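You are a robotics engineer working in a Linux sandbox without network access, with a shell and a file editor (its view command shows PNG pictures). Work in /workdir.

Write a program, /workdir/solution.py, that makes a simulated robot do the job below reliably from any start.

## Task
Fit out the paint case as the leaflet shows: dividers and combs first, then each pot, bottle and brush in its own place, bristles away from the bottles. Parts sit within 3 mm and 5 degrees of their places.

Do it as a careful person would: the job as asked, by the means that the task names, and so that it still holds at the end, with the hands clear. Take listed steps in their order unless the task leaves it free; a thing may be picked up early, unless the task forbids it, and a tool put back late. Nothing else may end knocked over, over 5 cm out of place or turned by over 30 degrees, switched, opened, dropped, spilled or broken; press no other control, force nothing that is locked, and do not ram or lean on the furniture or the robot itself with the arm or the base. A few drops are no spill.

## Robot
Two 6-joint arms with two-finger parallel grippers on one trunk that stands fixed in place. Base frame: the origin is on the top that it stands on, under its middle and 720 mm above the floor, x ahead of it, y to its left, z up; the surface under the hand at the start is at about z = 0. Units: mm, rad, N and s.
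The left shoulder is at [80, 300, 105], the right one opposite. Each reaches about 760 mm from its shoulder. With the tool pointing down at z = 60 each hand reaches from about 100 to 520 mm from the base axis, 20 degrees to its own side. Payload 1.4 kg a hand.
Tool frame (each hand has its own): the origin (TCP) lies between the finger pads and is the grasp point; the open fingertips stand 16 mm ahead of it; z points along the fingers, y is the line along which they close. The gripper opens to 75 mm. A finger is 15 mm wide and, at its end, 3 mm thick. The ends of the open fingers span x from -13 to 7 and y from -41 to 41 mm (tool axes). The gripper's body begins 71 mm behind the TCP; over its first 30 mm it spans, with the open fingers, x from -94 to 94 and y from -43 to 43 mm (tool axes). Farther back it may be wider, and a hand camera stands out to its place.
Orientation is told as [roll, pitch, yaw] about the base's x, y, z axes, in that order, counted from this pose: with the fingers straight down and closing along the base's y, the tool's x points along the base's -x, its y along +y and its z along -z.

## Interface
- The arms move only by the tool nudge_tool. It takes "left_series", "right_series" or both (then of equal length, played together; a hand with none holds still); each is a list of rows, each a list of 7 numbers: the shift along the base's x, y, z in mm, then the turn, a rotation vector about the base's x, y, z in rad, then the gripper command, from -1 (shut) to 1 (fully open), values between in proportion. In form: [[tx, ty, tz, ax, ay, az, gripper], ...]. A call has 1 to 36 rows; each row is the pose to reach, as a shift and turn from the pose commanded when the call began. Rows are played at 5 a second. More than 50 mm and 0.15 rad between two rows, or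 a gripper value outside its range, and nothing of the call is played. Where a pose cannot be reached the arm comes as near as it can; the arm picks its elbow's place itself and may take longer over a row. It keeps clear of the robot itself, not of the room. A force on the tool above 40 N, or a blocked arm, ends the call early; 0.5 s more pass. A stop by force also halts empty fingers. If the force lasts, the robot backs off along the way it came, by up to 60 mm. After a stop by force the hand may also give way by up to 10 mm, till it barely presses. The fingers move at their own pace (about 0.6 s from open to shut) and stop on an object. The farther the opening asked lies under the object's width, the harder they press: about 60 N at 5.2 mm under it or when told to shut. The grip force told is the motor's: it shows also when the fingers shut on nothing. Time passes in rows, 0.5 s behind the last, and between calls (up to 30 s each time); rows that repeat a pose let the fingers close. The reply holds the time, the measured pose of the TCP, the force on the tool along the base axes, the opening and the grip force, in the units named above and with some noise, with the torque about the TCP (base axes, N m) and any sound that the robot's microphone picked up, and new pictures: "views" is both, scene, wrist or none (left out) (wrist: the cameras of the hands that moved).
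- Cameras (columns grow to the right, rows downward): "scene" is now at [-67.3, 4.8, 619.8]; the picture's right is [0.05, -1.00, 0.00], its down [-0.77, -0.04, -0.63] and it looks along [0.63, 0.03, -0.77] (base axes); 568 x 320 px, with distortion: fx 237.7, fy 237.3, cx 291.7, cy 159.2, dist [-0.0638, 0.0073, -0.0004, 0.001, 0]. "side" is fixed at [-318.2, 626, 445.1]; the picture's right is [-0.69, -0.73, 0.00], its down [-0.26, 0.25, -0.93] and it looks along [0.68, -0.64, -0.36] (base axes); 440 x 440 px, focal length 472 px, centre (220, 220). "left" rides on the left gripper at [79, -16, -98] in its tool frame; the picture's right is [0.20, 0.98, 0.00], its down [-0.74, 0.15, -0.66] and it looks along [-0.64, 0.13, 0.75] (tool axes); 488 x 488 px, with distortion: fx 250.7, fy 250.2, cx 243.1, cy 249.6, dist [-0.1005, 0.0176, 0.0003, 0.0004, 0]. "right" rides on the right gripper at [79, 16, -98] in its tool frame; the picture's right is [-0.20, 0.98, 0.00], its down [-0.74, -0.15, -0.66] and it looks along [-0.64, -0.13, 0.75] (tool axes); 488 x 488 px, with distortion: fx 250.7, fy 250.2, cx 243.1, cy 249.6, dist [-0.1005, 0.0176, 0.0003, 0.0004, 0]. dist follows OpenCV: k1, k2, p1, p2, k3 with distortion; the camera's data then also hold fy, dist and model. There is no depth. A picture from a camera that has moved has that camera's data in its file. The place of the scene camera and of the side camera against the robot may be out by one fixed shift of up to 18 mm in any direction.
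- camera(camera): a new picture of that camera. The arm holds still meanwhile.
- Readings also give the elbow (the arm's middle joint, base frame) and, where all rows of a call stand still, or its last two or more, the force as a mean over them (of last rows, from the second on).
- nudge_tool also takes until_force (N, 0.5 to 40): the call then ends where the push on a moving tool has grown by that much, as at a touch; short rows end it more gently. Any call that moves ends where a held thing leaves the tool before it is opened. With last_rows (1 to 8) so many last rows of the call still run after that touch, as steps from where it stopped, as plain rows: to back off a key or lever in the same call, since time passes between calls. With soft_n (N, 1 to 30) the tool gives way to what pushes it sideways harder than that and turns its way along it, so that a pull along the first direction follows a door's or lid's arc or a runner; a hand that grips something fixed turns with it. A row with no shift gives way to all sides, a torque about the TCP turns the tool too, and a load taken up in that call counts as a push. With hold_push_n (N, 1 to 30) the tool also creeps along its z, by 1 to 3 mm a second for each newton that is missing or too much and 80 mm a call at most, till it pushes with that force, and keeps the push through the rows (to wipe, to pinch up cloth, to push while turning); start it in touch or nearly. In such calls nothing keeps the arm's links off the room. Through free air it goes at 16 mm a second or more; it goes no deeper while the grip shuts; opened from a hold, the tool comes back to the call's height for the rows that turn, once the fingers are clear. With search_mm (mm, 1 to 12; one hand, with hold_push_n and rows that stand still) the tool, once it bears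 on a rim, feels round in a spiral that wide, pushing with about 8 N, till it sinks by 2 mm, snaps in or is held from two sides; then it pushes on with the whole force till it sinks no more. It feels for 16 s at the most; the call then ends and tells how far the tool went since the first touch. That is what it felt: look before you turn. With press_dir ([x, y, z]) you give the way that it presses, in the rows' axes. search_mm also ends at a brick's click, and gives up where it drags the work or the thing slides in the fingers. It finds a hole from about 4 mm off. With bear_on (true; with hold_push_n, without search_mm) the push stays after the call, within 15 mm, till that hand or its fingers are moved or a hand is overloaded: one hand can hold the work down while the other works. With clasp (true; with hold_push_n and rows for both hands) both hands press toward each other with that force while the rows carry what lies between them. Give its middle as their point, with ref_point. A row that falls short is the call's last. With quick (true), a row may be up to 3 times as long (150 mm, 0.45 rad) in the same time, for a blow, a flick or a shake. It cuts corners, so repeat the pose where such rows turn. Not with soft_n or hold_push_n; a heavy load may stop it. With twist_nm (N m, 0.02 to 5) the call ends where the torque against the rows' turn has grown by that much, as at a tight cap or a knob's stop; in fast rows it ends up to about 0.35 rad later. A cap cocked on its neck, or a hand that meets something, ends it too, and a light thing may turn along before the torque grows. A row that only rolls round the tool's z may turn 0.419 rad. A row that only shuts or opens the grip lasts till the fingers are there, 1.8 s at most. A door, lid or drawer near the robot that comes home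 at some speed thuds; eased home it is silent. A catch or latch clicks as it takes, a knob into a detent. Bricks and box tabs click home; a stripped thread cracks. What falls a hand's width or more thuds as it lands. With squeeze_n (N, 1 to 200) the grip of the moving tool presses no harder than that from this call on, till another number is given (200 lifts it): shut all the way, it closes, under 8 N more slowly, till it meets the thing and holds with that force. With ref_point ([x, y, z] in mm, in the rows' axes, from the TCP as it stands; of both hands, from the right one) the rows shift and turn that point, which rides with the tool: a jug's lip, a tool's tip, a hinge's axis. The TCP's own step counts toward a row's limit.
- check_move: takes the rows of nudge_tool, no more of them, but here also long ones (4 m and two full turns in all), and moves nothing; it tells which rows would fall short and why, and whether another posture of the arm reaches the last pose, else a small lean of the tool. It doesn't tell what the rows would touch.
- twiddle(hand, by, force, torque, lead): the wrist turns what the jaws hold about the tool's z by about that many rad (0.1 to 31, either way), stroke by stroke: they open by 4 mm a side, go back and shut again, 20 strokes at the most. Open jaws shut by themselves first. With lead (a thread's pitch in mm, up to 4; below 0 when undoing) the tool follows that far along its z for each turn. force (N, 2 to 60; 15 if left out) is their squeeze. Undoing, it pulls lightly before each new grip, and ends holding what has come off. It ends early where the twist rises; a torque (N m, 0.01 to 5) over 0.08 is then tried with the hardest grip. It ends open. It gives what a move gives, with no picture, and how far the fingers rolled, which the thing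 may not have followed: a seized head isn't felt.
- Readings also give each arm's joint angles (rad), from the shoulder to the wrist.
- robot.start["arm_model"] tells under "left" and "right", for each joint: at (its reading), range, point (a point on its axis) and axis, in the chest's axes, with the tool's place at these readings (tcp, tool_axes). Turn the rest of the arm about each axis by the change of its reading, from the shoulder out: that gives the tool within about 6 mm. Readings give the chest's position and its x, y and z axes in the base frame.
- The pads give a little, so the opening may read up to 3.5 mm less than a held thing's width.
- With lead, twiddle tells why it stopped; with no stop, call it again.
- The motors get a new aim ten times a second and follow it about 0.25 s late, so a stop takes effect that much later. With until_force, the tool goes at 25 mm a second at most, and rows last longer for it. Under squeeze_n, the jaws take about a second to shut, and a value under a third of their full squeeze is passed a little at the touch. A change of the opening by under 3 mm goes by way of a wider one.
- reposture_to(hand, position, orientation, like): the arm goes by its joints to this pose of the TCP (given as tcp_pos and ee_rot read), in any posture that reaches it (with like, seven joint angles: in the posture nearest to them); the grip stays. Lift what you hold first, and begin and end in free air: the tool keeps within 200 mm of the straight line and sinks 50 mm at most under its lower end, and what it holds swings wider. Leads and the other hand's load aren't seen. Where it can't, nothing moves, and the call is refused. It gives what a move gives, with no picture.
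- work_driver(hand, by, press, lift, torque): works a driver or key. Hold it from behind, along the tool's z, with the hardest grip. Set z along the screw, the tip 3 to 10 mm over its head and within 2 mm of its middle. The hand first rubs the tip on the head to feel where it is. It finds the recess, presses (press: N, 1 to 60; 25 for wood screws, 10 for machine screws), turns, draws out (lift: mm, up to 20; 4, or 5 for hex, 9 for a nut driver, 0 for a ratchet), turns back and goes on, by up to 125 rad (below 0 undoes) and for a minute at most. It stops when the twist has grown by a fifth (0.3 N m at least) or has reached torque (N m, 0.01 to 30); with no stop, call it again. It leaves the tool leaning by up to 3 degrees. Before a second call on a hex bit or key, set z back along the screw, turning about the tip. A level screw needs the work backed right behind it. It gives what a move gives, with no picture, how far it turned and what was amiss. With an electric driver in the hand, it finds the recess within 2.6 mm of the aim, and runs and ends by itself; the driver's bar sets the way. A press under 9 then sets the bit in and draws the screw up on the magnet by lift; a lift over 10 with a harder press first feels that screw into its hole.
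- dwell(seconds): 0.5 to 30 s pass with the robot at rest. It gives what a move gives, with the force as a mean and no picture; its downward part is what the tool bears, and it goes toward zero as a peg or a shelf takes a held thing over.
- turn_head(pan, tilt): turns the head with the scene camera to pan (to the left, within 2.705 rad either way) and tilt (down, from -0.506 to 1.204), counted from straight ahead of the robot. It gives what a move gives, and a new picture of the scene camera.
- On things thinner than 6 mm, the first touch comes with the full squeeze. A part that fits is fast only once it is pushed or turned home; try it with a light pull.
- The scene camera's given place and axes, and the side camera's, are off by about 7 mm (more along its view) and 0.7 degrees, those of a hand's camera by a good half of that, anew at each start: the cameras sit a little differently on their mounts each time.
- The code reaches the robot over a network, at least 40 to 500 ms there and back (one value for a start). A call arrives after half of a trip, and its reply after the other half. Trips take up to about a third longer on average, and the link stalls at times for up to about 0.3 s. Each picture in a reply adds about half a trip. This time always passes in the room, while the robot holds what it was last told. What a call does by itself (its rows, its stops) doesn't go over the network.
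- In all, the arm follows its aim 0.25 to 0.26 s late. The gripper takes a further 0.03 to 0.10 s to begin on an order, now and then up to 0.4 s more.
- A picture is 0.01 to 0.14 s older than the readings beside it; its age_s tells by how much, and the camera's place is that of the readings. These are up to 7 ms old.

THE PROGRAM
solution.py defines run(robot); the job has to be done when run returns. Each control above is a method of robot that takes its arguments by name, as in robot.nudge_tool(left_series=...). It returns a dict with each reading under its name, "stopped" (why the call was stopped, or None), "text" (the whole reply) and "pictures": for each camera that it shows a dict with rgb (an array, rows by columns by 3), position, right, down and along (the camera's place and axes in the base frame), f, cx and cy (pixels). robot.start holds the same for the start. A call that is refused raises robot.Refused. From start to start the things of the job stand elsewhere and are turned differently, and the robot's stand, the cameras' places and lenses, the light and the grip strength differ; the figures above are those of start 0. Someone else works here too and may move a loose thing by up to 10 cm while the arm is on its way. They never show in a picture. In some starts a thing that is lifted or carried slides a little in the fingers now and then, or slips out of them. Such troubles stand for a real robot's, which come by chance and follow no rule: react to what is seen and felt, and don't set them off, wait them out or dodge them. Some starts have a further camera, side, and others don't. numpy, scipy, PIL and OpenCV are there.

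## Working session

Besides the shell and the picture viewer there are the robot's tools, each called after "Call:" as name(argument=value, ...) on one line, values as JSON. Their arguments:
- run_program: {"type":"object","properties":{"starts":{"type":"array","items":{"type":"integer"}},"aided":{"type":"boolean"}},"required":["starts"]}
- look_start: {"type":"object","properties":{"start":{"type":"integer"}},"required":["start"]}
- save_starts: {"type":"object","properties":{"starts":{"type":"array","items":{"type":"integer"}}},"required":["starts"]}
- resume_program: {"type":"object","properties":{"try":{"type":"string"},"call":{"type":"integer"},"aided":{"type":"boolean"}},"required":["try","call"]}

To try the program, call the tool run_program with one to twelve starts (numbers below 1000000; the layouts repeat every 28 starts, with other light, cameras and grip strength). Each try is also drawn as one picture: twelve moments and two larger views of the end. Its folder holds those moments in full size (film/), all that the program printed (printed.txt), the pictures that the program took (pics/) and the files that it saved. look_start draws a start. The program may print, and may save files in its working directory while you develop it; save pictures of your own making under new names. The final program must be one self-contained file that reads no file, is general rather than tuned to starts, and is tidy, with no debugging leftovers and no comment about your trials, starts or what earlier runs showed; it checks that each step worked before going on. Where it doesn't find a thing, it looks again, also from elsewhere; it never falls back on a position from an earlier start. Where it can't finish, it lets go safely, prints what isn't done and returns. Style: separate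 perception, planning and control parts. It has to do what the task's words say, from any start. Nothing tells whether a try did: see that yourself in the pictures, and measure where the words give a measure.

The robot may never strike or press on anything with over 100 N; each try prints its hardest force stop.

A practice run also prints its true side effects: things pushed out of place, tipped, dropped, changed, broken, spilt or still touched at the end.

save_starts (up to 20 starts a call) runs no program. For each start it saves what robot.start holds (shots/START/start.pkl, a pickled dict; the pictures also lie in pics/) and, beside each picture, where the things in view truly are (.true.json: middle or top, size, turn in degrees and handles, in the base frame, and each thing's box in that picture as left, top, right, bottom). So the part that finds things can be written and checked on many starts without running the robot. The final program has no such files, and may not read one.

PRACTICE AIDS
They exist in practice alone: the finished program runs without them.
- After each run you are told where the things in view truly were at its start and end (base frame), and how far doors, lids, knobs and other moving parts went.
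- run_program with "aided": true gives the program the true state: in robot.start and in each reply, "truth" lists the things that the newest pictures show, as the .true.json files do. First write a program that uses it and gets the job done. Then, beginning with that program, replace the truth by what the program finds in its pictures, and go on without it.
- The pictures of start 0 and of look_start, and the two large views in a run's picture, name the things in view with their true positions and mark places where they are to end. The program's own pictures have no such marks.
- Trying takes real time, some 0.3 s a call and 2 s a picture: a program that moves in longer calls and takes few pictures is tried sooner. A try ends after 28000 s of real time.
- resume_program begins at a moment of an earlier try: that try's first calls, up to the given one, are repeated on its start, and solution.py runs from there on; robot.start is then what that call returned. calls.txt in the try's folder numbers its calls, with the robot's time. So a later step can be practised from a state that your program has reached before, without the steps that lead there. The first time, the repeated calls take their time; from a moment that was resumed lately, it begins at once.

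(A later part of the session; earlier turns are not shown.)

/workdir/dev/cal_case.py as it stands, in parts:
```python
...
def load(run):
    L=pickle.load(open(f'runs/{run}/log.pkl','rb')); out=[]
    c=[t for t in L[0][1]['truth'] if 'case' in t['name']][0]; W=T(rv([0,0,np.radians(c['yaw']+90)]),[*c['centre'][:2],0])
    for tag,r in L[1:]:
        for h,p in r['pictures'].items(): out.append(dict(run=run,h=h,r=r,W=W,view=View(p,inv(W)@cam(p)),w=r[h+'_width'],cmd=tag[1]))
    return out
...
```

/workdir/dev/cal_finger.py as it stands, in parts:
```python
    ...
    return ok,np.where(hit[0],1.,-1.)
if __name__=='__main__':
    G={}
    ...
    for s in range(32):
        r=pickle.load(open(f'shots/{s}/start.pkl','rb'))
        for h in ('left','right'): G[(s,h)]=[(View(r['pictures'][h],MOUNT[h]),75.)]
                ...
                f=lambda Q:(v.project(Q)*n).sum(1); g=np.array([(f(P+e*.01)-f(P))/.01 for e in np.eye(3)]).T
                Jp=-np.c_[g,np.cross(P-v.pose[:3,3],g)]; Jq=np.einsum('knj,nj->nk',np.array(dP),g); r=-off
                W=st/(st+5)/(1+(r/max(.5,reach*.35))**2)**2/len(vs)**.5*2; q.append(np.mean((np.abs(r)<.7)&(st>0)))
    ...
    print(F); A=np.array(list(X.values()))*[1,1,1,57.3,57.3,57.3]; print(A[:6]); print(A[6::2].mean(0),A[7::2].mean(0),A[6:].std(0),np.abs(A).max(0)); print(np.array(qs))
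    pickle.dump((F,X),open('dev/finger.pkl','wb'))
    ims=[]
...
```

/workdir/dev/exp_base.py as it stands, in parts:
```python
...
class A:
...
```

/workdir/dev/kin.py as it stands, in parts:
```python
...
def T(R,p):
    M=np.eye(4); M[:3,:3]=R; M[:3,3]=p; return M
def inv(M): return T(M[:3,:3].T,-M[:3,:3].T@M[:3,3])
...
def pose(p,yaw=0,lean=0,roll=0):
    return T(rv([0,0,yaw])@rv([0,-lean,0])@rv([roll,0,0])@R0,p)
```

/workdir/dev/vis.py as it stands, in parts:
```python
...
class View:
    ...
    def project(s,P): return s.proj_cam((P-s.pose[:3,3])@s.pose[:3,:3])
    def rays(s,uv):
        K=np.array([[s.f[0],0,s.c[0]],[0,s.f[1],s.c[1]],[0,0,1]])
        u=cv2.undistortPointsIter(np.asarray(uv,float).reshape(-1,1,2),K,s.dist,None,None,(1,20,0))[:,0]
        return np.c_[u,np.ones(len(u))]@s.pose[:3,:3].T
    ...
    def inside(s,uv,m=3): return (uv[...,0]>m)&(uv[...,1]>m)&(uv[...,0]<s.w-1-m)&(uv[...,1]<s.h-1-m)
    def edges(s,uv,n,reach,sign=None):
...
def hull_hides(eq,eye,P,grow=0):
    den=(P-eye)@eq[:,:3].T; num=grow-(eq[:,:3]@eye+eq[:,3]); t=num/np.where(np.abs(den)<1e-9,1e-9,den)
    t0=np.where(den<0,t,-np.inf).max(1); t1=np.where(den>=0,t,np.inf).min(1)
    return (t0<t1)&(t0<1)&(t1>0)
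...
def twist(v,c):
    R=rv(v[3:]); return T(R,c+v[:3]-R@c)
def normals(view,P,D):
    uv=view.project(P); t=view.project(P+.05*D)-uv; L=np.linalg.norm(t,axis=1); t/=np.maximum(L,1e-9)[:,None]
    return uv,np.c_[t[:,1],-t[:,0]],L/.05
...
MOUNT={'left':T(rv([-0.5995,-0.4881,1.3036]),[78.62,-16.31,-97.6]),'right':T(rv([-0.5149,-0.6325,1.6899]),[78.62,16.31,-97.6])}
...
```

```bash
cd /workdir; cat runs/008_start0/o.txt; head -14 runs/008_start12/o.txt
```

```text
still mean [-1.352  0.618  0.741 -0.173  0.138 -0.149] sd [1.043 0.795 1.036 0.121 0.212 0.121] 
   q [-1.338 -5.702  4.565  1.146 -4.825 -2.656] [1.959 3.127 5.296 3.1   2.254 1.54 ]
app3 mean [ 0.264 -0.584  5.382 -0.387 -0.714  0.183] sd [0.475 0.498 0.682 0.08  0.116 0.111] 
   q [  1.424 -11.637  -3.741   1.994   2.156   4.23 ] [1.178 3.236 4.062 3.501 1.205 2.02 ]
app_slow mean [ 0.119 -0.593  4.491 -0.147 -0.686  0.237] sd [0.49  0.27  0.946 0.129 0.163 0.14 ] 
   q [ 3.171 -9.344 -3.533  2.409  6.131  5.817] [1.218 2.2   3.121 2.981 2.586 2.434]
app_neg mean [-0.65   0.645 -5.627  0.141  1.007 -0.195] sd [0.369 0.43  0.669 0.166 0.151 0.138] 
   q [-3.85  12.512  3.134 -0.256 -8.918 -4.973] [0.998 2.007 3.141 2.987 2.412 2.16 ]
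dith1 mean [-0.538  0.685 -1.073  0.102  0.278 -0.029] sd [0.409 0.299 0.768 0.115 0.112 0.078] 
   q [-1.268  1.652  1.32   1.848 -1.5   -1.406] [1.12  1.536 3.506 2.507 2.187 1.697]
dith2 mean [-0.338  0.422 -0.692  0.008  0.234 -0.001] sd [0.526 0.248 0.483 0.083 0.175 0.161] 
   q [-1.385  1.422  0.278  1.724 -2.346 -0.74 ] [0.748 1.494 1.971 3.159 1.59  2.913]
dith3 mean [-0.389  0.532  0.108  0.137  0.193 -0.07 ] sd [0.288 0.369 0.741 0.113 0.098 0.084] 
   q [-0.579  1.379 -2.817  5.231 -0.29  -1.829] [0.773 1.199 2.819 3.045 2.069 1.431]
0 [ 1.16   0.163  2.123  2.609  2.552 -1.668] [ 0.394  0.3    3.535  3.484  2.228 -1.066]
1 [ 1.16   0.163  2.123  2.609  2.552 -1.668] [ 0.394  0.3    1.535  3.484  2.228 -1.066]
2 [ 0.937  0.393  2.206  2.883  2.486 -1.885] [ 0.394  0.3    3.535  3.484  2.228 -1.066]
3 [ 2.021  0.726  1.776  2.977  2.807 -0.831] [ 2.394  0.3    3.535  3.484  2.228 -1.066]
4 [ 2.021  0.726  1.776  2.977  2.807 -0.831] [ 2.394  0.3    3.535  3.484  2.228 -1.066]
5 [ 2.428  0.756  2.208  6.817  2.569 -1.724] [ 2.394 -1.7    3.535  8.484  4.228 -1.066]
6 [ 2.512  0.214  3.334  7.415  2.594 -1.642] [ 2.394 -1.7    5.535  8.484  4.228 -1.066]
7 [ 2.748  1.048  2.873  6.949  3.163 -1.569] [ 2.394  0.3    5.535  8.484  2.228 -1.066]
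8 [ 2.748  1.048  2.873  6.949  3.163 -1.569] [ 2.394  0.3    5.535  8.484  2.228 -1.066]
9 [ 3.429  1.668  2.188  7.886  2.862 -0.75 ] [ 4.394  0.3    5.535 10.484  2.228 -1.066]
10 [5.537 0.61  4.892 8.171 6.459 5.692] [6.394 0.3   5.535 8.484 6.228 5.934]
11 [4.663 2.709 4.371 8.741 4.771 5.623] [6.394 2.3   5.535 8.484 6.228 5.934]
12 [5.942 2.703 6.878 9.537 5.866 5.575] [ 6.394  2.3    7.535 10.484  6.228  6.934]
13 [5.942 2.711 7.264 9.931 5.866 5.575] [ 6.394  2.3    8.535 10.484  6.228  6.934]
14 [ 8.     1.83   7.965 11.877  5.46   7.896] [ 7.394  2.3    8.535 11.484  6.228  8.934]
15 [ 8.947  1.89  11.864 16.006  5.739  8.817] [ 7.394  2.3   12.535 15.484  6.228  8.934]
16 [ 8.947  1.89  11.864 16.006  5.739  8.817] [ 7.394  2.3   12.535 15.484  6.228  8.934]
17 [ 8.455  3.151 12.756 16.677  5.242  8.082] [ 7.394  3.3   12.535 15.484  6.228  8.934]
18 [ 9.38   4.369 14.424 17.978  6.533  8.659] [ 9.394  3.3   13.535 17.484  6.228  8.934]
19 [ 9.462  3.814 15.169 18.182  6.558  8.739] [ 9.394  3.3   13.535 17.484  6.228  8.934]
20 [ 9.893  4.638 16.361 19.24   4.964  8.965] [ 9.394  5.3   13.535 17.484  6.228  8.934]
21 [15.066 10.566 14.57  19.052 15.414 13.011] [14.394  9.3   15.535 20.484 16.228 12.934]
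22 [16.163 10.516 16.603 20.864 15.141 12.133] [16.394  9.3   17.535 20.484 16.228 12.934]
23 [18.183 11.735 17.581 19.943 17.804 13.428] [18.394 10.3   17.535 20.484 16.228 12.934]
still mean [-1.385 -0.032  1.024 -0.272  0.3   -0.127] sd [1.581 1.113 0.766 0.079 0.351 0.098] 
   q [-1.149 -2.973 -0.52   5.26  -7.471 -1.227] [1.88  2.317 2.627 4.986 2.403 1.038]
app3 mean [ 0.474 -0.134  5.572 -0.221 -0.61   0.279] sd [0.396 0.421 0.804 0.125 0.119 0.135] 
   q [ 0.867 -8.853 -8.635  7.288  3.928  4.866] [1.083 1.775 3.435 2.951 2.049 2.254]
app_slow mean [-0.141 -0.633  4.531 -0.025 -0.611  0.221] sd [0.287 0.543 0.873 0.162 0.148 0.124] 
   q [ 4.114 -7.999 -5.802  5.629  7.403  6.111] [1.829 2.361 3.731 2.843 3.723 2.952]
app_neg mean [-0.32   0.595 -5.977  0.213  1.018 -0.308] sd [0.28  0.582 0.857 0.103 0.161 0.155] 
   q [-3.817 14.422  1.885 -0.471 -8.55  -7.141] [1.9   2.311 2.124 1.78  2.557 2.72 ]
dith1 mean [-0.488  0.285  0.077  0.049  0.187 -0.037] sd [0.491 0.403 1.005 0.12  0.133 0.08 ] 
   q [-0.433  0.784 -1.834  4.133 -1.264 -0.745] [1.47  3.756 4.08  2.942 1.924 2.065]
dith2 mean [-0.348  0.172 -0.312  0.062  0.211  0.025] sd [0.409 0.277 0.798 0.081 0.102 0.127] 
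   q [-0.345  2.076 -2.116  3.817 -0.941  0.394] [0.794 1.565 1.92  2.364 1.909 2.276]
dith3 mean [-0.529  0.082 -0.012  0.104  0.262 -0.088] sd [0.55  0.195 0.653 0.084 0.113 0.117] 
   q [ 0.11   2.583 -4.119  6.184 -1.238 -1.121] [0.785 1.866 3.398 1.979 2.108 1.656]
```

```bash
cd /workdir; cat > dev/t.py <<'E'
import sys; sys.path.insert(0,'dev')
from vis import *
import pickle
G={}
for run in ('005_start0','005_start12','005_start25'):
    for tag,r in pickle.load(open(f'runs/{run}/log.pkl','rb'))[1:]:
        for h,p in r['pictures'].items():
            w=r[h+'_width']; G.setdefault((run,h,min((0,18.75,37.5,56.25,75),key=lambda x:abs(x-w))),[]).append((w,p['rgb']))
for k,v in G.items(): print(k,[x[0] for x in v])
ims=[]
for w in (0,18.75,37.5,75):
    im=np.median([x[1] for x in G[('005_start0','left',w)]],0)[::-1,::-1,::-1]
    im=(255*(im/255)**.6).astype(np.uint8)
    ims.append(cv2.resize(im[0:320],None,fx=2,fy=2,interpolation=cv2.INTER_CUBIC))
cv2.imwrite('v/a.png',np.vstack([np.hstack(ims[:2]),np.hstack(ims[2:])]))
E
python dev/t.py
```

```text
('005_start0', 'left', 56.25) [56.0, 55.8, 56.0, 55.7]
('005_start0', 'left', 37.5) [38.1, 38.2, 38.1, 38.0]
('005_start0', 'left', 18.75) [18.8, 18.7, 19.0, 18.7]
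('005_start0', 'left', 0) [0.0, 0.3, 0.3, 0.0]
('005_start0', 'left', 75) [74.8, 74.8, 74.7, 74.7, 75.0, 75.0]
('005_start0', 'right', 56.25) [55.7, 56.0, 56.0, 55.7]
('005_start0', 'right', 37.5) [38.1, 38.1, 38.0, 37.8]
('005_start0', 'right', 18.75) [18.8, 19.0, 19.0, 18.7]
('005_start0', 'right', 0) [0.0, 0.5, 0.0, 0.1]
('005_start0', 'right', 75) [75.0, 75.0, 75.3, 75.3, 74.7, 74.7]
('005_start12', 'left', 56.25) [56.0, 56.2, 55.8, 55.8]
('005_start12', 'left', 37.5) [37.8, 38.0, 37.9, 38.0]
('005_start12', 'left', 18.75) [19.0, 19.1, 18.8, 19.0]
('005_start12', 'left', 0) [0.0, 0.1, 0.0, 0.0]
('005_start12', 'left', 75) [75.0, 75.0, 74.9, 74.9, 75.1, 75.1]
('005_start12', 'right', 56.25) [56.1, 56.0, 56.1, 56.0]
('005_start12', 'right', 37.5) [38.3, 37.9, 38.1, 38.0]
('005_start12', 'right', 18.75) [18.9, 19.0, 19.0, 18.8]
('005_start12', 'right', 0) [0.0, 0.0, 0.2, 0.0]
('005_start12', 'right', 75) [74.9, 74.9, 75.1, 75.1, 74.9, 74.9]
('005_start25', 'left', 56.25) [55.9, 56.3, 55.7, 56.0]
('005_start25', 'left', 37.5) [37.9, 37.9, 37.9, 38.0]
('005_start25', 'left', 18.75) [18.9, 19.1, 18.8, 19.2]
('005_start25', 'left', 0) [0.2, 0.1, 0.0, 0.0]
('005_start25', 'left', 75) [75.1, 75.1, 75.2, 75.2, 75.3, 75.3]
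('005_start25', 'right', 56.25) [55.8, 56.2, 55.7, 56.1]
('005_start25', 'right', 37.5) [37.9, 38.1, 37.9, 37.9]
('005_start25', 'right', 18.75) [19.0, 18.9, 19.0, 18.7]
('005_start25', 'right', 0) [0.0, 0.0, 0.2, 0.0]
('005_start25', 'right', 75) [75.0, 75.0, 75.1, 75.1, 74.9, 74.9]
```

View /workdir/v/a.png

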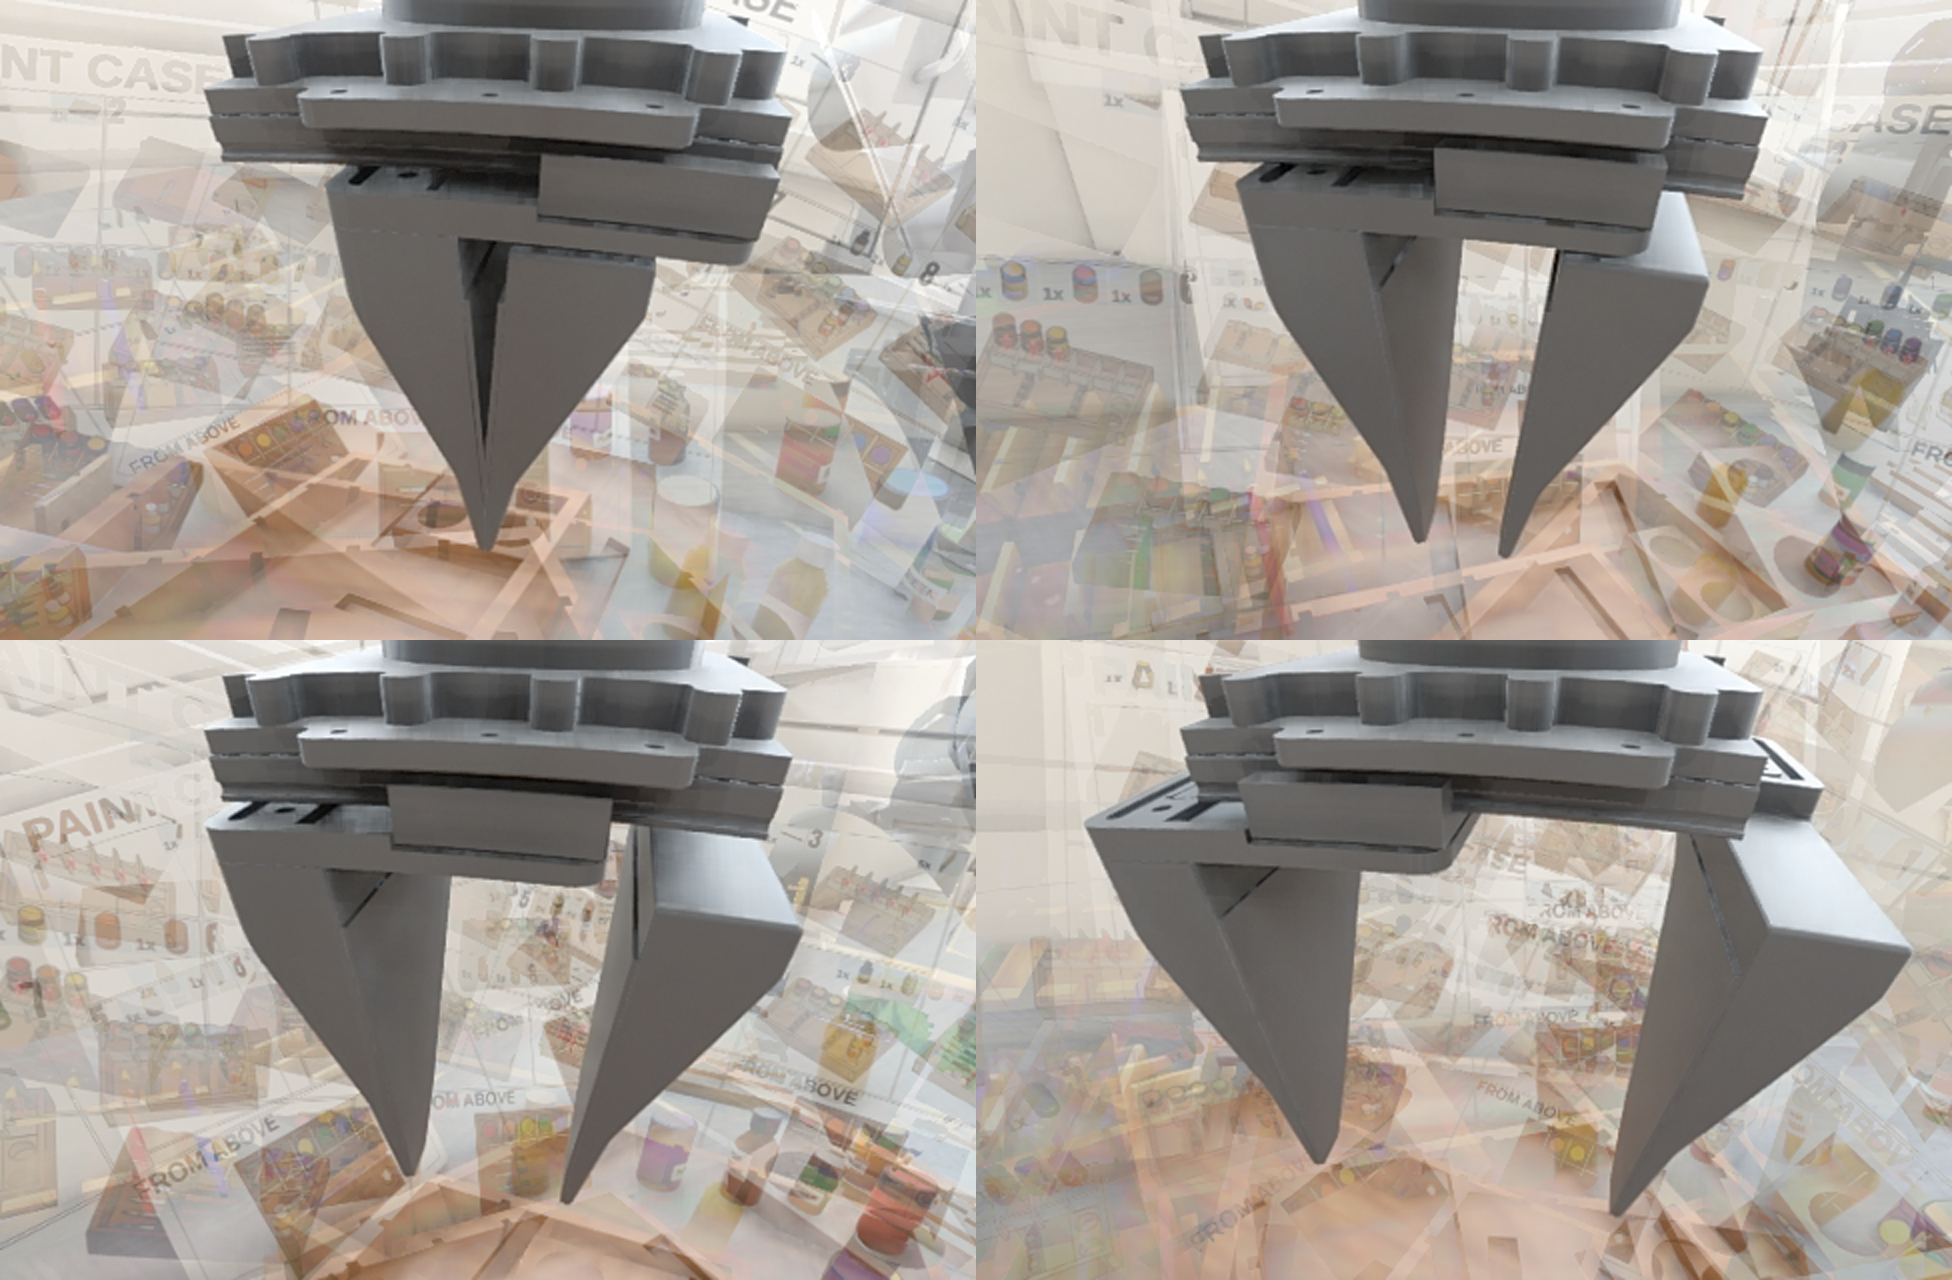

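```bash
cd /workdir; cat > dev/cal_finger2.py <<'E'
import sys; sys.path.insert(0,'dev')
from vis import *
import pickle
np.set_printoptions(precision=2,suppress=True,linewidth=200)
F0=np.array([[15.3,5.5,0,6.7,1.8,-3.6,2],[11.8,8.5,0,7.4,2.4,-8.6,2.6],[-13.2,8.2,0.8,7.8,6.5,-27,6],[-50,7.75,2.9,8.2,21.4,-52,17]],float)
F0=np.array([F0,F0]); NS=(2,12,18)
def verts(F,sg,w): return np.array([[(xi,sg*(w/2+yi),z),(xo,sg*(w/2+t),z),(xf,sg*(w/2+tf),z),(xf,sg*w/2,z)] for z,xi,yi,xo,t,xf,tf in F])
def both(F,w,h): return [verts(F[k],sg*(1 if h=='left' else -1),w) for k,sg in enumerate((-1,1))]
def samples(F,w,h):
    P=[];D=[]
    for V in both(F,w,h):
        for i,n in enumerate(NS):
            for j in range(4):
                a,b=V[i,j],V[i+1,j]; P.append(a+(b-a)*((np.arange(n)+.5)/n*(.8 if i==2 else 1))[:,None]); D.append(np.tile((b-a)/np.linalg.norm(b-a),(n,1)))
        for j in range(4):
            a,b=V[0,j],V[0,(j+1)%4]; P.append(a+(b-a)*np.array([[.4],[.6]])); D.append(np.tile((b-a)/np.linalg.norm(b-a),(2,1)))
    return np.vstack(P),np.vstack(D)
def hulls(F,w,h): return [ConvexHull(V[i:i+2].reshape(-1,3)).equations for V in both(F,w,h) for i in range(3)]+[ConvexHull([(x,y,z) for x in (-60,8) for y in (-62,62) for z in (-56,-130)]).equations]
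def silhouette(v,F,w,h):
    P,D=samples(F,w,h); uv,n,_=normals(v,P,D); eye=v.pose[:3,3]; H=hulls(F,w,h); hit=[]
    for s in (-.4,.4,-4,4):
        far=eye+v.rays(uv+s*n)*400; hit.append(np.any([hull_hides(e,eye,far) for e in H],0))
    return (hit[0]!=hit[1])&np.where(hit[0],~hit[3],~hit[2])&v.inside(uv),np.where(hit[0],1.,-1.)
if __name__=='__main__':
    G={}
    for run in ('005_start0','005_start12','005_start25'):
        for tag,r in pickle.load(open(f'runs/{run}/log.pkl','rb'))[1:]:
            for h,p in r['pictures'].items():
                w=min((0,18.9,38,56,75),key=lambda x:abs(x-r[h+'_width'])); G.setdefault((run,h),{}).setdefault(w,[]).append(p)
    for k in G: G[k]=[(View(dict(ps[0],rgb=np.mean([p['rgb'] for p in ps],0)),MOUNT[k[1]]),w) for w,ps in G[k].items()]
    for s in range(32):
        r=pickle.load(open(f'shots/{s}/start.pkl','rb'))
        for h in ('left','right'): G[(s,h)]=[(View(r['pictures'][h],MOUNT[h]),75.)]
    X=pickle.load(open('dev/finger.pkl','rb'))[1]; F=F0.copy(); free=np.ones(F.shape,bool); free[:,3,0]=False; free[:,:2,2]=False
    sigF=np.ones(F.shape)*3; sigF[...,5]=5; L=np.diag(1/np.array([3]*3+[.005]*3)**2)
    for it,reach in enumerate((8,8,6,6,5,5,4,4,3,3,3,2.5,2.5,2,2,2,2)):
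        m=free.sum(); H=np.diag(1/sigF[free]**2); b=H@(F-F0)[free]; keep={}; qs=[]
        for k,vs in G.items():
            h=k[1]; A=L.copy(); a=L@X[k]; B=np.zeros((6,m)); C=np.zeros((m,m)); c=np.zeros(m); q=[]
            for v,w in vs:
                v.pose=twist(X[k],MOUNT[h][:3,3])@MOUNT[h]
                ok,sign=silhouette(v,F,w,h); P,D=samples(F,w,h); dP=[]
                for ij in zip(*np.nonzero(free)):
                    E=F.copy(); E[ij]+=1; dP.append((samples(E,w,h)[0]-P)[ok])
                P=P[ok]; uv,n,_=normals(v,P,D[ok]); off,st=v.edges(uv,n,reach,sign[ok])
                f=lambda Q:(v.project(Q)*n).sum(1); g=np.array([(f(P+e*.01)-f(P))/.01 for e in np.eye(3)]).T
                Jp=-np.c_[g,np.cross(P-v.pose[:3,3],g)]; Jq=np.einsum('knj,nj->nk',np.array(dP),g); r=-off
                W=st/(st+5)/(1+(r/max(.6,reach*.4))**2)**2*(4 if len(vs)>1 else .5); q.append(np.mean((np.abs(r)<.5)&(st>0)))
                A+=(Jp.T*W)@Jp; a+=(Jp.T*W)@r; B+=(Jp.T*W)@Jq; C+=(Jq.T*W)@Jq; c+=(Jq.T*W)@r
            Ai=np.linalg.inv(A); H+=C-B.T@Ai@B; b+=c-B.T@Ai@a; keep[k]=(Ai,a,B); qs.append(np.mean(q))
        d=-np.linalg.solve(H,b); F[free]+=d
        for k,(Ai,a,B) in keep.items(): X[k]=X[k]-Ai@(a+B@d)
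        print(reach,np.array(qs[:6]),np.median(qs),np.min(qs),flush=True)
    print(F); A=np.array(list(X.values()))*[1,1,1,57.3,57.3,57.3]; print(A[:6]); print(A[[6,7,30,31,56,57]]); print(A[6::2].mean(0),A[7::2].mean(0),A[6:].std(0),np.abs(A).max(0)); print(np.array(qs))
    pickle.dump((F,X),open('dev/finger2.pkl','wb'))
E
time python dev/cal_finger2.py
```

```text
8 [0.54 0.25 0.52 0.52 0.55 0.53] 0.871967223609244 0.2501562313655337
8 [0.51 0.3  0.55 0.46 0.51 0.57] 0.9346840842442015 0.19008264462809918
6 [0.5  0.46 0.54 0.44 0.5  0.57] 0.932585685483871 0.2396694214876033
6 [0.51 0.49 0.55 0.45 0.51 0.57] 0.9362539682539683 0.24793388429752067
5 [0.51 0.5  0.55 0.45 0.51 0.56] 0.9367579052618422 0.32231404958677684
5 [0.53 0.51 0.56 0.47 0.52 0.57] 0.937007874015748 0.3305785123966942
4 [0.54 0.51 0.55 0.47 0.51 0.57] 0.9435483870967742 0.38016528925619836
4 [0.55 0.53 0.56 0.5  0.53 0.58] 0.9442222222222222 0.3305785123966942
3 [0.55 0.54 0.57 0.5  0.55 0.59] 0.9482473964947931 0.3305785123966942
3 [0.58 0.56 0.6  0.53 0.56 0.6 ] 0.9555081967213115 0.33884297520661155
3 [0.59 0.58 0.61 0.55 0.58 0.61] 0.9516097560975609 0.32786885245901637
2.5 [0.62 0.6  0.66 0.6  0.61 0.64] 0.9478319783197832 0.32786885245901637
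2.5 [0.66 0.64 0.66 0.64 0.65 0.66] 0.9518064516129032 0.3360655737704918
2 [0.66 0.65 0.67 0.66 0.65 0.65] 0.950816367667809 0.3360655737704918
2 [0.66 0.66 0.68 0.66 0.66 0.66] 0.9448818897637795 0.28688524590163933
2 [0.67 0.66 0.68 0.66 0.66 0.67] 0.9444409448818898 0.27049180327868855
2 [0.68 0.65 0.69 0.66 0.66 0.67] 0.936503937007874 0.28688524590163933
[[[ 15.91   4.99   0.     6.15   2.22  -4.6    2.  ]
  [ 11.67   8.09   0.     5.29   3.57 -11.69   2.6 ]
  [-11.     6.12   0.78   5.38   7.64 -25.06   6.  ]
  [-50.     7.77   5.15   5.25  24.09 -43.4   17.  ]]

 [[ 14.79   5.88   0.     6.89   1.67  -3.31   2.  ]
  [ 10.14   9.85   0.     8.99   1.15  -8.75   2.6 ]
  [-13.42   8.2    0.8    8.19   6.06 -26.61   6.  ]
  [-50.     7.75   2.9    9.55  19.52 -51.72  17.  ]]]
[[-4.28  0.64  4.31 -0.14 -0.2  -0.42]
 [-0.77 -3.13  9.67  0.3   0.01  0.26]
 [ 3.74 -3.46 -2.63 -0.64  0.31 -0.52]
 [-5.06 -1.99  8.79  0.04  0.11  0.11]
 [-1.9  -1.9   0.38 -0.15 -0.11 -0.25]
 [ 4.02  4.33 -5.09  0.04  0.49 -0.08]]
[[-4.06  1.59  3.64  0.06 -0.1  -0.08]
 [-0.46 -3.88  9.17  0.11  0.01 -0.  ]
 [ 4.46 -1.65 -2.66 -0.19  0.07  0.02]
 [-4.76 -2.27  8.35 -0.03  0.07  0.01]
 [-1.63 -1.19 -0.09 -0.01 -0.1   0.  ]
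 [ 4.62  4.2  -4.54 -0.    0.13 -0.09]]
[-0.51 -0.06  0.09 -0.03 -0.02 -0.03] [ 0.74  0.08 -0.56 -0.07  0.    0.06] [3.21 1.95 4.28 0.15 0.08 0.1 ] [ 8.07  4.33 10.64  0.64  0.49  0.52]
[0.68 0.65 0.69 0.66 0.66 0.67 0.99 0.93 0.78 0.93 0.94 0.99 0.88 0.8  0.88 0.95 0.69 0.96 0.89 0.9  0.92 0.99 0.95 0.89 0.87 0.98 0.95 0.29 0.97 0.8  0.98 0.96 0.96 1.   0.94 0.93 0.97 0.99 0.9
 0.99 0.85 0.94 0.91 0.94 0.9  0.98 0.83 0.99 0.93 0.96 0.97 0.98 1.   0.85 0.93 0.99 0.95 1.   0.91 0.99 1.   0.84 1.   1.   0.77 0.94 0.94 0.99 0.96 0.78]
real	2m3.099s
user	2m2.198s
sys	0m0.980s
```

```bash
cd /workdir; cat > dev/t.py <<'E'
import sys; sys.path.insert(0,'dev')
from cal_finger2 import *
G={}
for run in ('005_start0','005_start12','005_start25'):
    for tag,r in pickle.load(open(f'runs/{run}/log.pkl','rb'))[1:]:
        for h,p in r['pictures'].items():
            w=min((0,18.9,38,56,75),key=lambda x:abs(x-r[h+'_width'])); G.setdefault((run,h),{}).setdefault(w,[]).append(p)
X=pickle.load(open('dev/finger.pkl','rb'))[1]; X2=pickle.load(open('dev/finger2.pkl','rb'))[1]
for k in G:
    h=k[1]; M=twist(X2[(int(k[0][9:]),h)],MOUNT[h][:3,3])@MOUNT[h]
    for w in sorted(G[k]):
      out=[]
      for p in G[k][w][:3]:
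        v=View(p,M); ok,sign=silhouette(v,F0,w,h); P,D=samples(F0,w,h); n2=len(P)//2
        for f in (0,1):
            m=ok&((np.arange(len(P))>=n2)==f); uv,n,_=normals(v,P[m],D[m]); off,st=v.edges(uv,n,8,sign[m])
            g=np.array([((v.project(P[m]+e*.01)-uv)*n).sum(1)/.01 for e in np.eye(3)]).T[:,1:]
            d=np.zeros(2)
            for s in (5,3,2,1,1,.7,.7):
                W=(st>0)/(1+((off-g@d)/s)**2)**2; d=np.linalg.solve((g.T*W)@g+np.eye(2)*.01,(g.T*W)@off)
            out+=[*d,np.mean(np.abs(off-g@d)<.7)]
      print(k,w,np.array(out))
E
python dev/t.py
```

```text
('005_start0', 'left') 0 [ 0.53  0.39  0.84 -0.54 -0.18  1.    0.49  0.33  0.97 -0.54 -0.18  1.    0.21 -0.45  0.66 -0.5  -0.28  1.  ]
('005_start0', 'left') 18.9 [ 0.21  2.04  0.69  0.54 -0.2   0.81  0.19  1.89  0.71  0.59 -0.35  0.92  0.2   1.89  0.65  0.57 -0.34  0.92]
('005_start0', 'left') 38 [-0.03  0.74  0.83  0.36 -0.57  1.   -0.49 -0.52  0.63  0.42 -0.47  0.94 -0.54 -0.63  0.63  0.43 -0.65  0.89]
('005_start0', 'left') 56 [-0.18 -0.42  0.78  0.3  -0.4   1.   -0.1  -0.1   0.72  0.3  -0.52  1.   -0.32 -0.71  0.68  0.27 -0.48  1.  ]
('005_start0', 'left') 75 [ 0.1  -0.62  0.81  0.07 -0.29  0.76  0.06 -0.24  0.73  0.15 -0.56  1.   -0.03 -0.33  0.76  0.12 -0.38  0.9 ]
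('005_start0', 'right') 0 [-0.34  0.29  0.97  0.68  0.31  0.68 -0.47  0.6   1.    0.5  -0.2   1.   -0.32  0.53  0.97  0.56 -0.15  0.85]
('005_start0', 'right') 18.9 [ 0.85 -0.1   0.58 -0.46 -0.21  0.58  0.66  0.12  0.67 -0.53 -0.29  0.72  0.98 -0.55  0.52 -0.49 -0.38  0.66]
('005_start0', 'right') 38 [ 0.36  0.19  0.63 -0.4  -0.63  0.77  0.47  0.25  0.68 -0.36 -0.47  0.8   0.42 -0.    0.7  -0.39 -0.6   0.88]
('005_start0', 'right') 56 [ 0.24 -0.16  0.75 -0.24 -0.56  0.81  0.26 -0.27  0.77 -0.26 -0.55  0.98  0.25 -0.26  0.83 -0.21 -0.5   0.89]
('005_start0', 'right') 75 [ 0.11 -0.36  0.91 -0.1  -0.4   0.94  0.07 -0.45  0.8  -0.07 -0.55  0.95  0.14 -0.46  0.73 -0.1  -0.42  0.87]
('005_start12', 'left') 0 [ 0.35  0.26  1.   -0.53  0.51  1.    0.27  0.09  0.97 -0.43  0.25  0.97  0.35  0.23  0.79 -0.47  0.48  0.94]
('005_start12', 'left') 18.9 [ 0.12  2.29  0.83  0.58  0.21  0.9   0.12  2.    0.85  0.58 -0.04  0.94  0.12  1.53  0.83  0.48 -0.02  0.84]
('005_start12', 'left') 38 [-0.12  0.69  0.76  0.5  -0.08  0.94 -0.19  0.53  0.68  0.44 -0.17  0.97 -0.1   0.61  0.77  0.29  0.02  0.9 ]
('005_start12', 'left') 56 [-0.21 -0.    0.74  0.26  0.12  0.97 -0.14  0.02  0.75  0.22  0.13  0.94 -0.2  -0.19  0.52  0.17  0.13  0.95]
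('005_start12', 'left') 75 [ 0.01 -0.14  0.77  0.12 -0.06  0.98 -0.08 -0.34  0.73  0.03  0.03  0.93  0.04 -0.04  0.73  0.01 -0.01  0.95]
('005_start12', 'right') 0 [-0.35  0.78  0.84  0.57 -0.1   1.   -0.37  0.77  0.88  0.6  -0.12  0.82 -0.41  0.91  0.94  0.62 -0.1   0.85]
('005_start12', 'right') 18.9 [-0.1   2.08  0.56 -0.56 -0.2   0.78 -0.07  2.08  0.64 -0.54 -0.46  0.83 -0.13  2.42  0.64 -0.45 -0.2   0.83]
('005_start12', 'right') 38 [ 0.46  0.15  0.67 -0.38 -0.54  0.83  0.31  0.35  0.69 -0.42 -0.58  0.79  0.43  0.11  0.72 -0.39 -0.62  0.84]
('005_start12', 'right') 56 [ 0.09  0.11  0.84 -0.3  -0.65  0.83  0.22  0.31  0.6  -0.28 -0.31  0.78  0.17 -0.22  0.79 -0.26 -0.59  0.95]
('005_start12', 'right') 75 [ 0.03 -0.54  0.84 -0.14 -0.56  0.92 -0.07 -0.16  0.87 -0.13 -0.35  0.97 -0.02 -0.21  0.89 -0.13 -0.38  0.9 ]
('005_start25', 'left') 0 [ 0.44  0.72  0.79 -0.65 -0.09  0.79  0.39  0.66  0.94 -0.68  0.    1.   -2.76 -7.23  0.65 -0.65 -0.04  1.  ]
('005_start25', 'left') 18.9 [-0.06  1.9   0.88  0.53 -0.23  0.85 -0.09  1.79  0.79  0.53 -0.39  0.93  0.02  2.04  0.84  0.45 -0.32  0.9 ]
('005_start25', 'left') 38 [-0.14  0.78  0.8   0.34 -0.42  0.95 -0.55 -0.27  0.62  0.37 -0.45  1.   -0.25  0.86  0.51  0.37 -0.77  0.89]
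('005_start25', 'left') 56 [-0.19 -0.08  0.73  0.27 -0.4   0.98 -0.33 -0.4   0.64  0.27 -0.56  1.   -0.21 -0.1   0.61  0.19 -0.34  1.  ]
('005_start25', 'left') 75 [ 0.05 -0.21  0.8   0.07 -0.28  0.93  0.04 -0.13  0.7   0.13 -0.52  0.98 -0.02 -0.21  0.7   0.08 -0.28  0.92]
('005_start25', 'right') 0 [-0.11  0.97  0.97  0.75  0.2   0.76 -0.25  1.25  0.97  0.79  0.31  1.   -0.21  1.45  0.95  0.79  0.35  0.94]
('005_start25', 'right') 18.9 [ 0.19  2.61  0.71 -0.43 -0.09  0.79  0.29  2.37  0.89 -0.41 -0.07  0.75  0.2   2.42  0.86 -0.3  -0.03  0.75]
('005_start25', 'right') 38 [ 0.08  2.03  0.83 -0.33 -0.27  0.75  0.23  1.83  0.81 -0.31 -0.    0.82  0.2   1.44  0.81 -0.22 -0.16  0.87]
('005_start25', 'right') 56 [ 0.09  1.16  0.82 -0.2  -0.05  0.87  0.34  0.47  0.78 -0.16 -0.22  0.95  0.13  0.84  0.82 -0.12 -0.11  0.87]
('005_start25', 'right') 75 [ 0.08  0.33  0.75 -0.13 -0.07  0.9   0.16 -0.27  0.67 -0.06 -0.12  0.98 -0.03  0.43  0.6  -0.02  0.    0.92]
```

```bash
cd /workdir; sed -i 's/for w,ps in G\[k\].items()\]/for w,ps in G[k].items() if w>0]/; s/X=pickle.load(open(.dev\/finger.pkl.,.rb.))\[1\]/X=pickle.load(open("dev\/finger2.pkl","rb"))[1]/; s/(8,8,6,6,5,5,4,4,3,3,3,2.5,2.5,2,2,2,2)/(8,6,5,5,4,4,3,3,3,2.5,2.5,2,2)/' dev/cal_finger2.py; time python dev/cal_finger2.py
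```

```text
8 [0.61 0.58 0.59 0.6  0.58 0.6 ] 0.7875104195609892 0.226890756302521
6 [0.85 0.82 0.87 0.85 0.84 0.9 ] 0.9252403100775194 0.3821138211382114
5 [0.85 0.82 0.88 0.85 0.84 0.91] 0.9169791276090489 0.37398373983739835
5 [0.86 0.83 0.88 0.85 0.85 0.91] 0.9218702313373619 0.34959349593495936
4 [0.86 0.83 0.88 0.85 0.84 0.91] 0.9328582145536384 0.3821138211382114
4 [0.86 0.83 0.88 0.85 0.86 0.9 ] 0.9453125 0.3790322580645161
3 [0.86 0.83 0.88 0.85 0.86 0.9 ] 0.9511904761904761 0.4112903225806452
3 [0.86 0.82 0.88 0.85 0.87 0.89] 0.9519969278033794 0.4032258064516129
3 [0.87 0.82 0.88 0.85 0.87 0.89] 0.9518064516129032 0.3951612903225806
2.5 [0.87 0.82 0.88 0.85 0.87 0.89] 0.9514162077104642 0.3467741935483871
2.5 [0.88 0.82 0.88 0.85 0.87 0.9 ] 0.955369549394561 0.3467741935483871
2 [0.88 0.81 0.88 0.85 0.87 0.9 ] 0.955369549394561 0.408
2 [0.88 0.81 0.87 0.85 0.86 0.9 ] 0.9516129032258065 0.408
[[[ 15.81   5.55   0.     6.     2.43  -4.34   2.  ]
  [ 10.66   8.98   0.     5.55   3.67 -12.05   2.6 ]
  [-11.26   5.97   0.71   5.68   7.55 -24.76   6.  ]
  [-50.     7.77   4.59   5.68  23.76 -42.66  17.  ]]

 [[ 14.81   6.25   0.     6.81   2.39  -3.44   2.  ]
  [  9.2   10.32   0.     6.64   3.64  -9.6    2.6 ]
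  [-12.04   8.05   0.87   6.79   7.28 -25.72   6.  ]
  [-50.     7.75   2.9    6.93  22.97 -51.89  17.  ]]]
[[-4.1   1.16  4.3  -0.   -0.22 -0.22]
 [-0.43 -3.83  9.74  0.11 -0.07  0.03]
 [ 4.02 -2.88 -2.66 -0.5   0.26 -0.32]
 [-4.91 -2.37  8.7  -0.07  0.11 -0.04]
 [-1.7  -1.33  0.38 -0.01 -0.15 -0.03]
 [ 4.19  3.76 -5.22 -0.1   0.5  -0.28]]
[[-4.08  1.55  3.57  0.03 -0.08 -0.04]
 [-0.37 -3.9   9.16  0.08  0.01 -0.01]
 [ 4.49 -1.63 -2.69 -0.2   0.07  0.06]
 [-4.75 -2.23  8.35 -0.01  0.07 -0.01]
 [-1.66 -1.25 -0.09 -0.04 -0.08  0.03]
 [ 4.59  4.22 -4.6  -0.01  0.15 -0.1 ]]
[-0.5  -0.1   0.07 -0.06 -0.02  0.  ] [ 0.8   0.12 -0.53 -0.05  0.01  0.04] [3.28 1.95 4.24 0.15 0.08 0.1 ] [ 8.15  4.22 10.59  0.5   0.5   0.32]
[0.88 0.81 0.87 0.85 0.86 0.9  0.99 0.92 0.79 0.98 0.95 0.99 0.9  0.8  0.87 0.94 0.71 0.96 0.89 0.91 0.91 1.   0.98 0.88 0.87 0.97 0.94 0.41 0.97 0.81 0.98 0.97 0.97 1.   0.96 0.97 0.97 0.98 0.87
 1.   0.8  0.97 0.94 0.99 0.89 0.98 0.84 1.   0.93 0.96 0.98 0.95 1.   0.9  0.96 0.99 0.98 1.   0.92 0.99 1.   0.84 1.   0.97 0.79 0.94 0.93 0.98 0.96 0.8 ]
real	1m22.556s
user	1m21.913s
sys	0m0.679s
```

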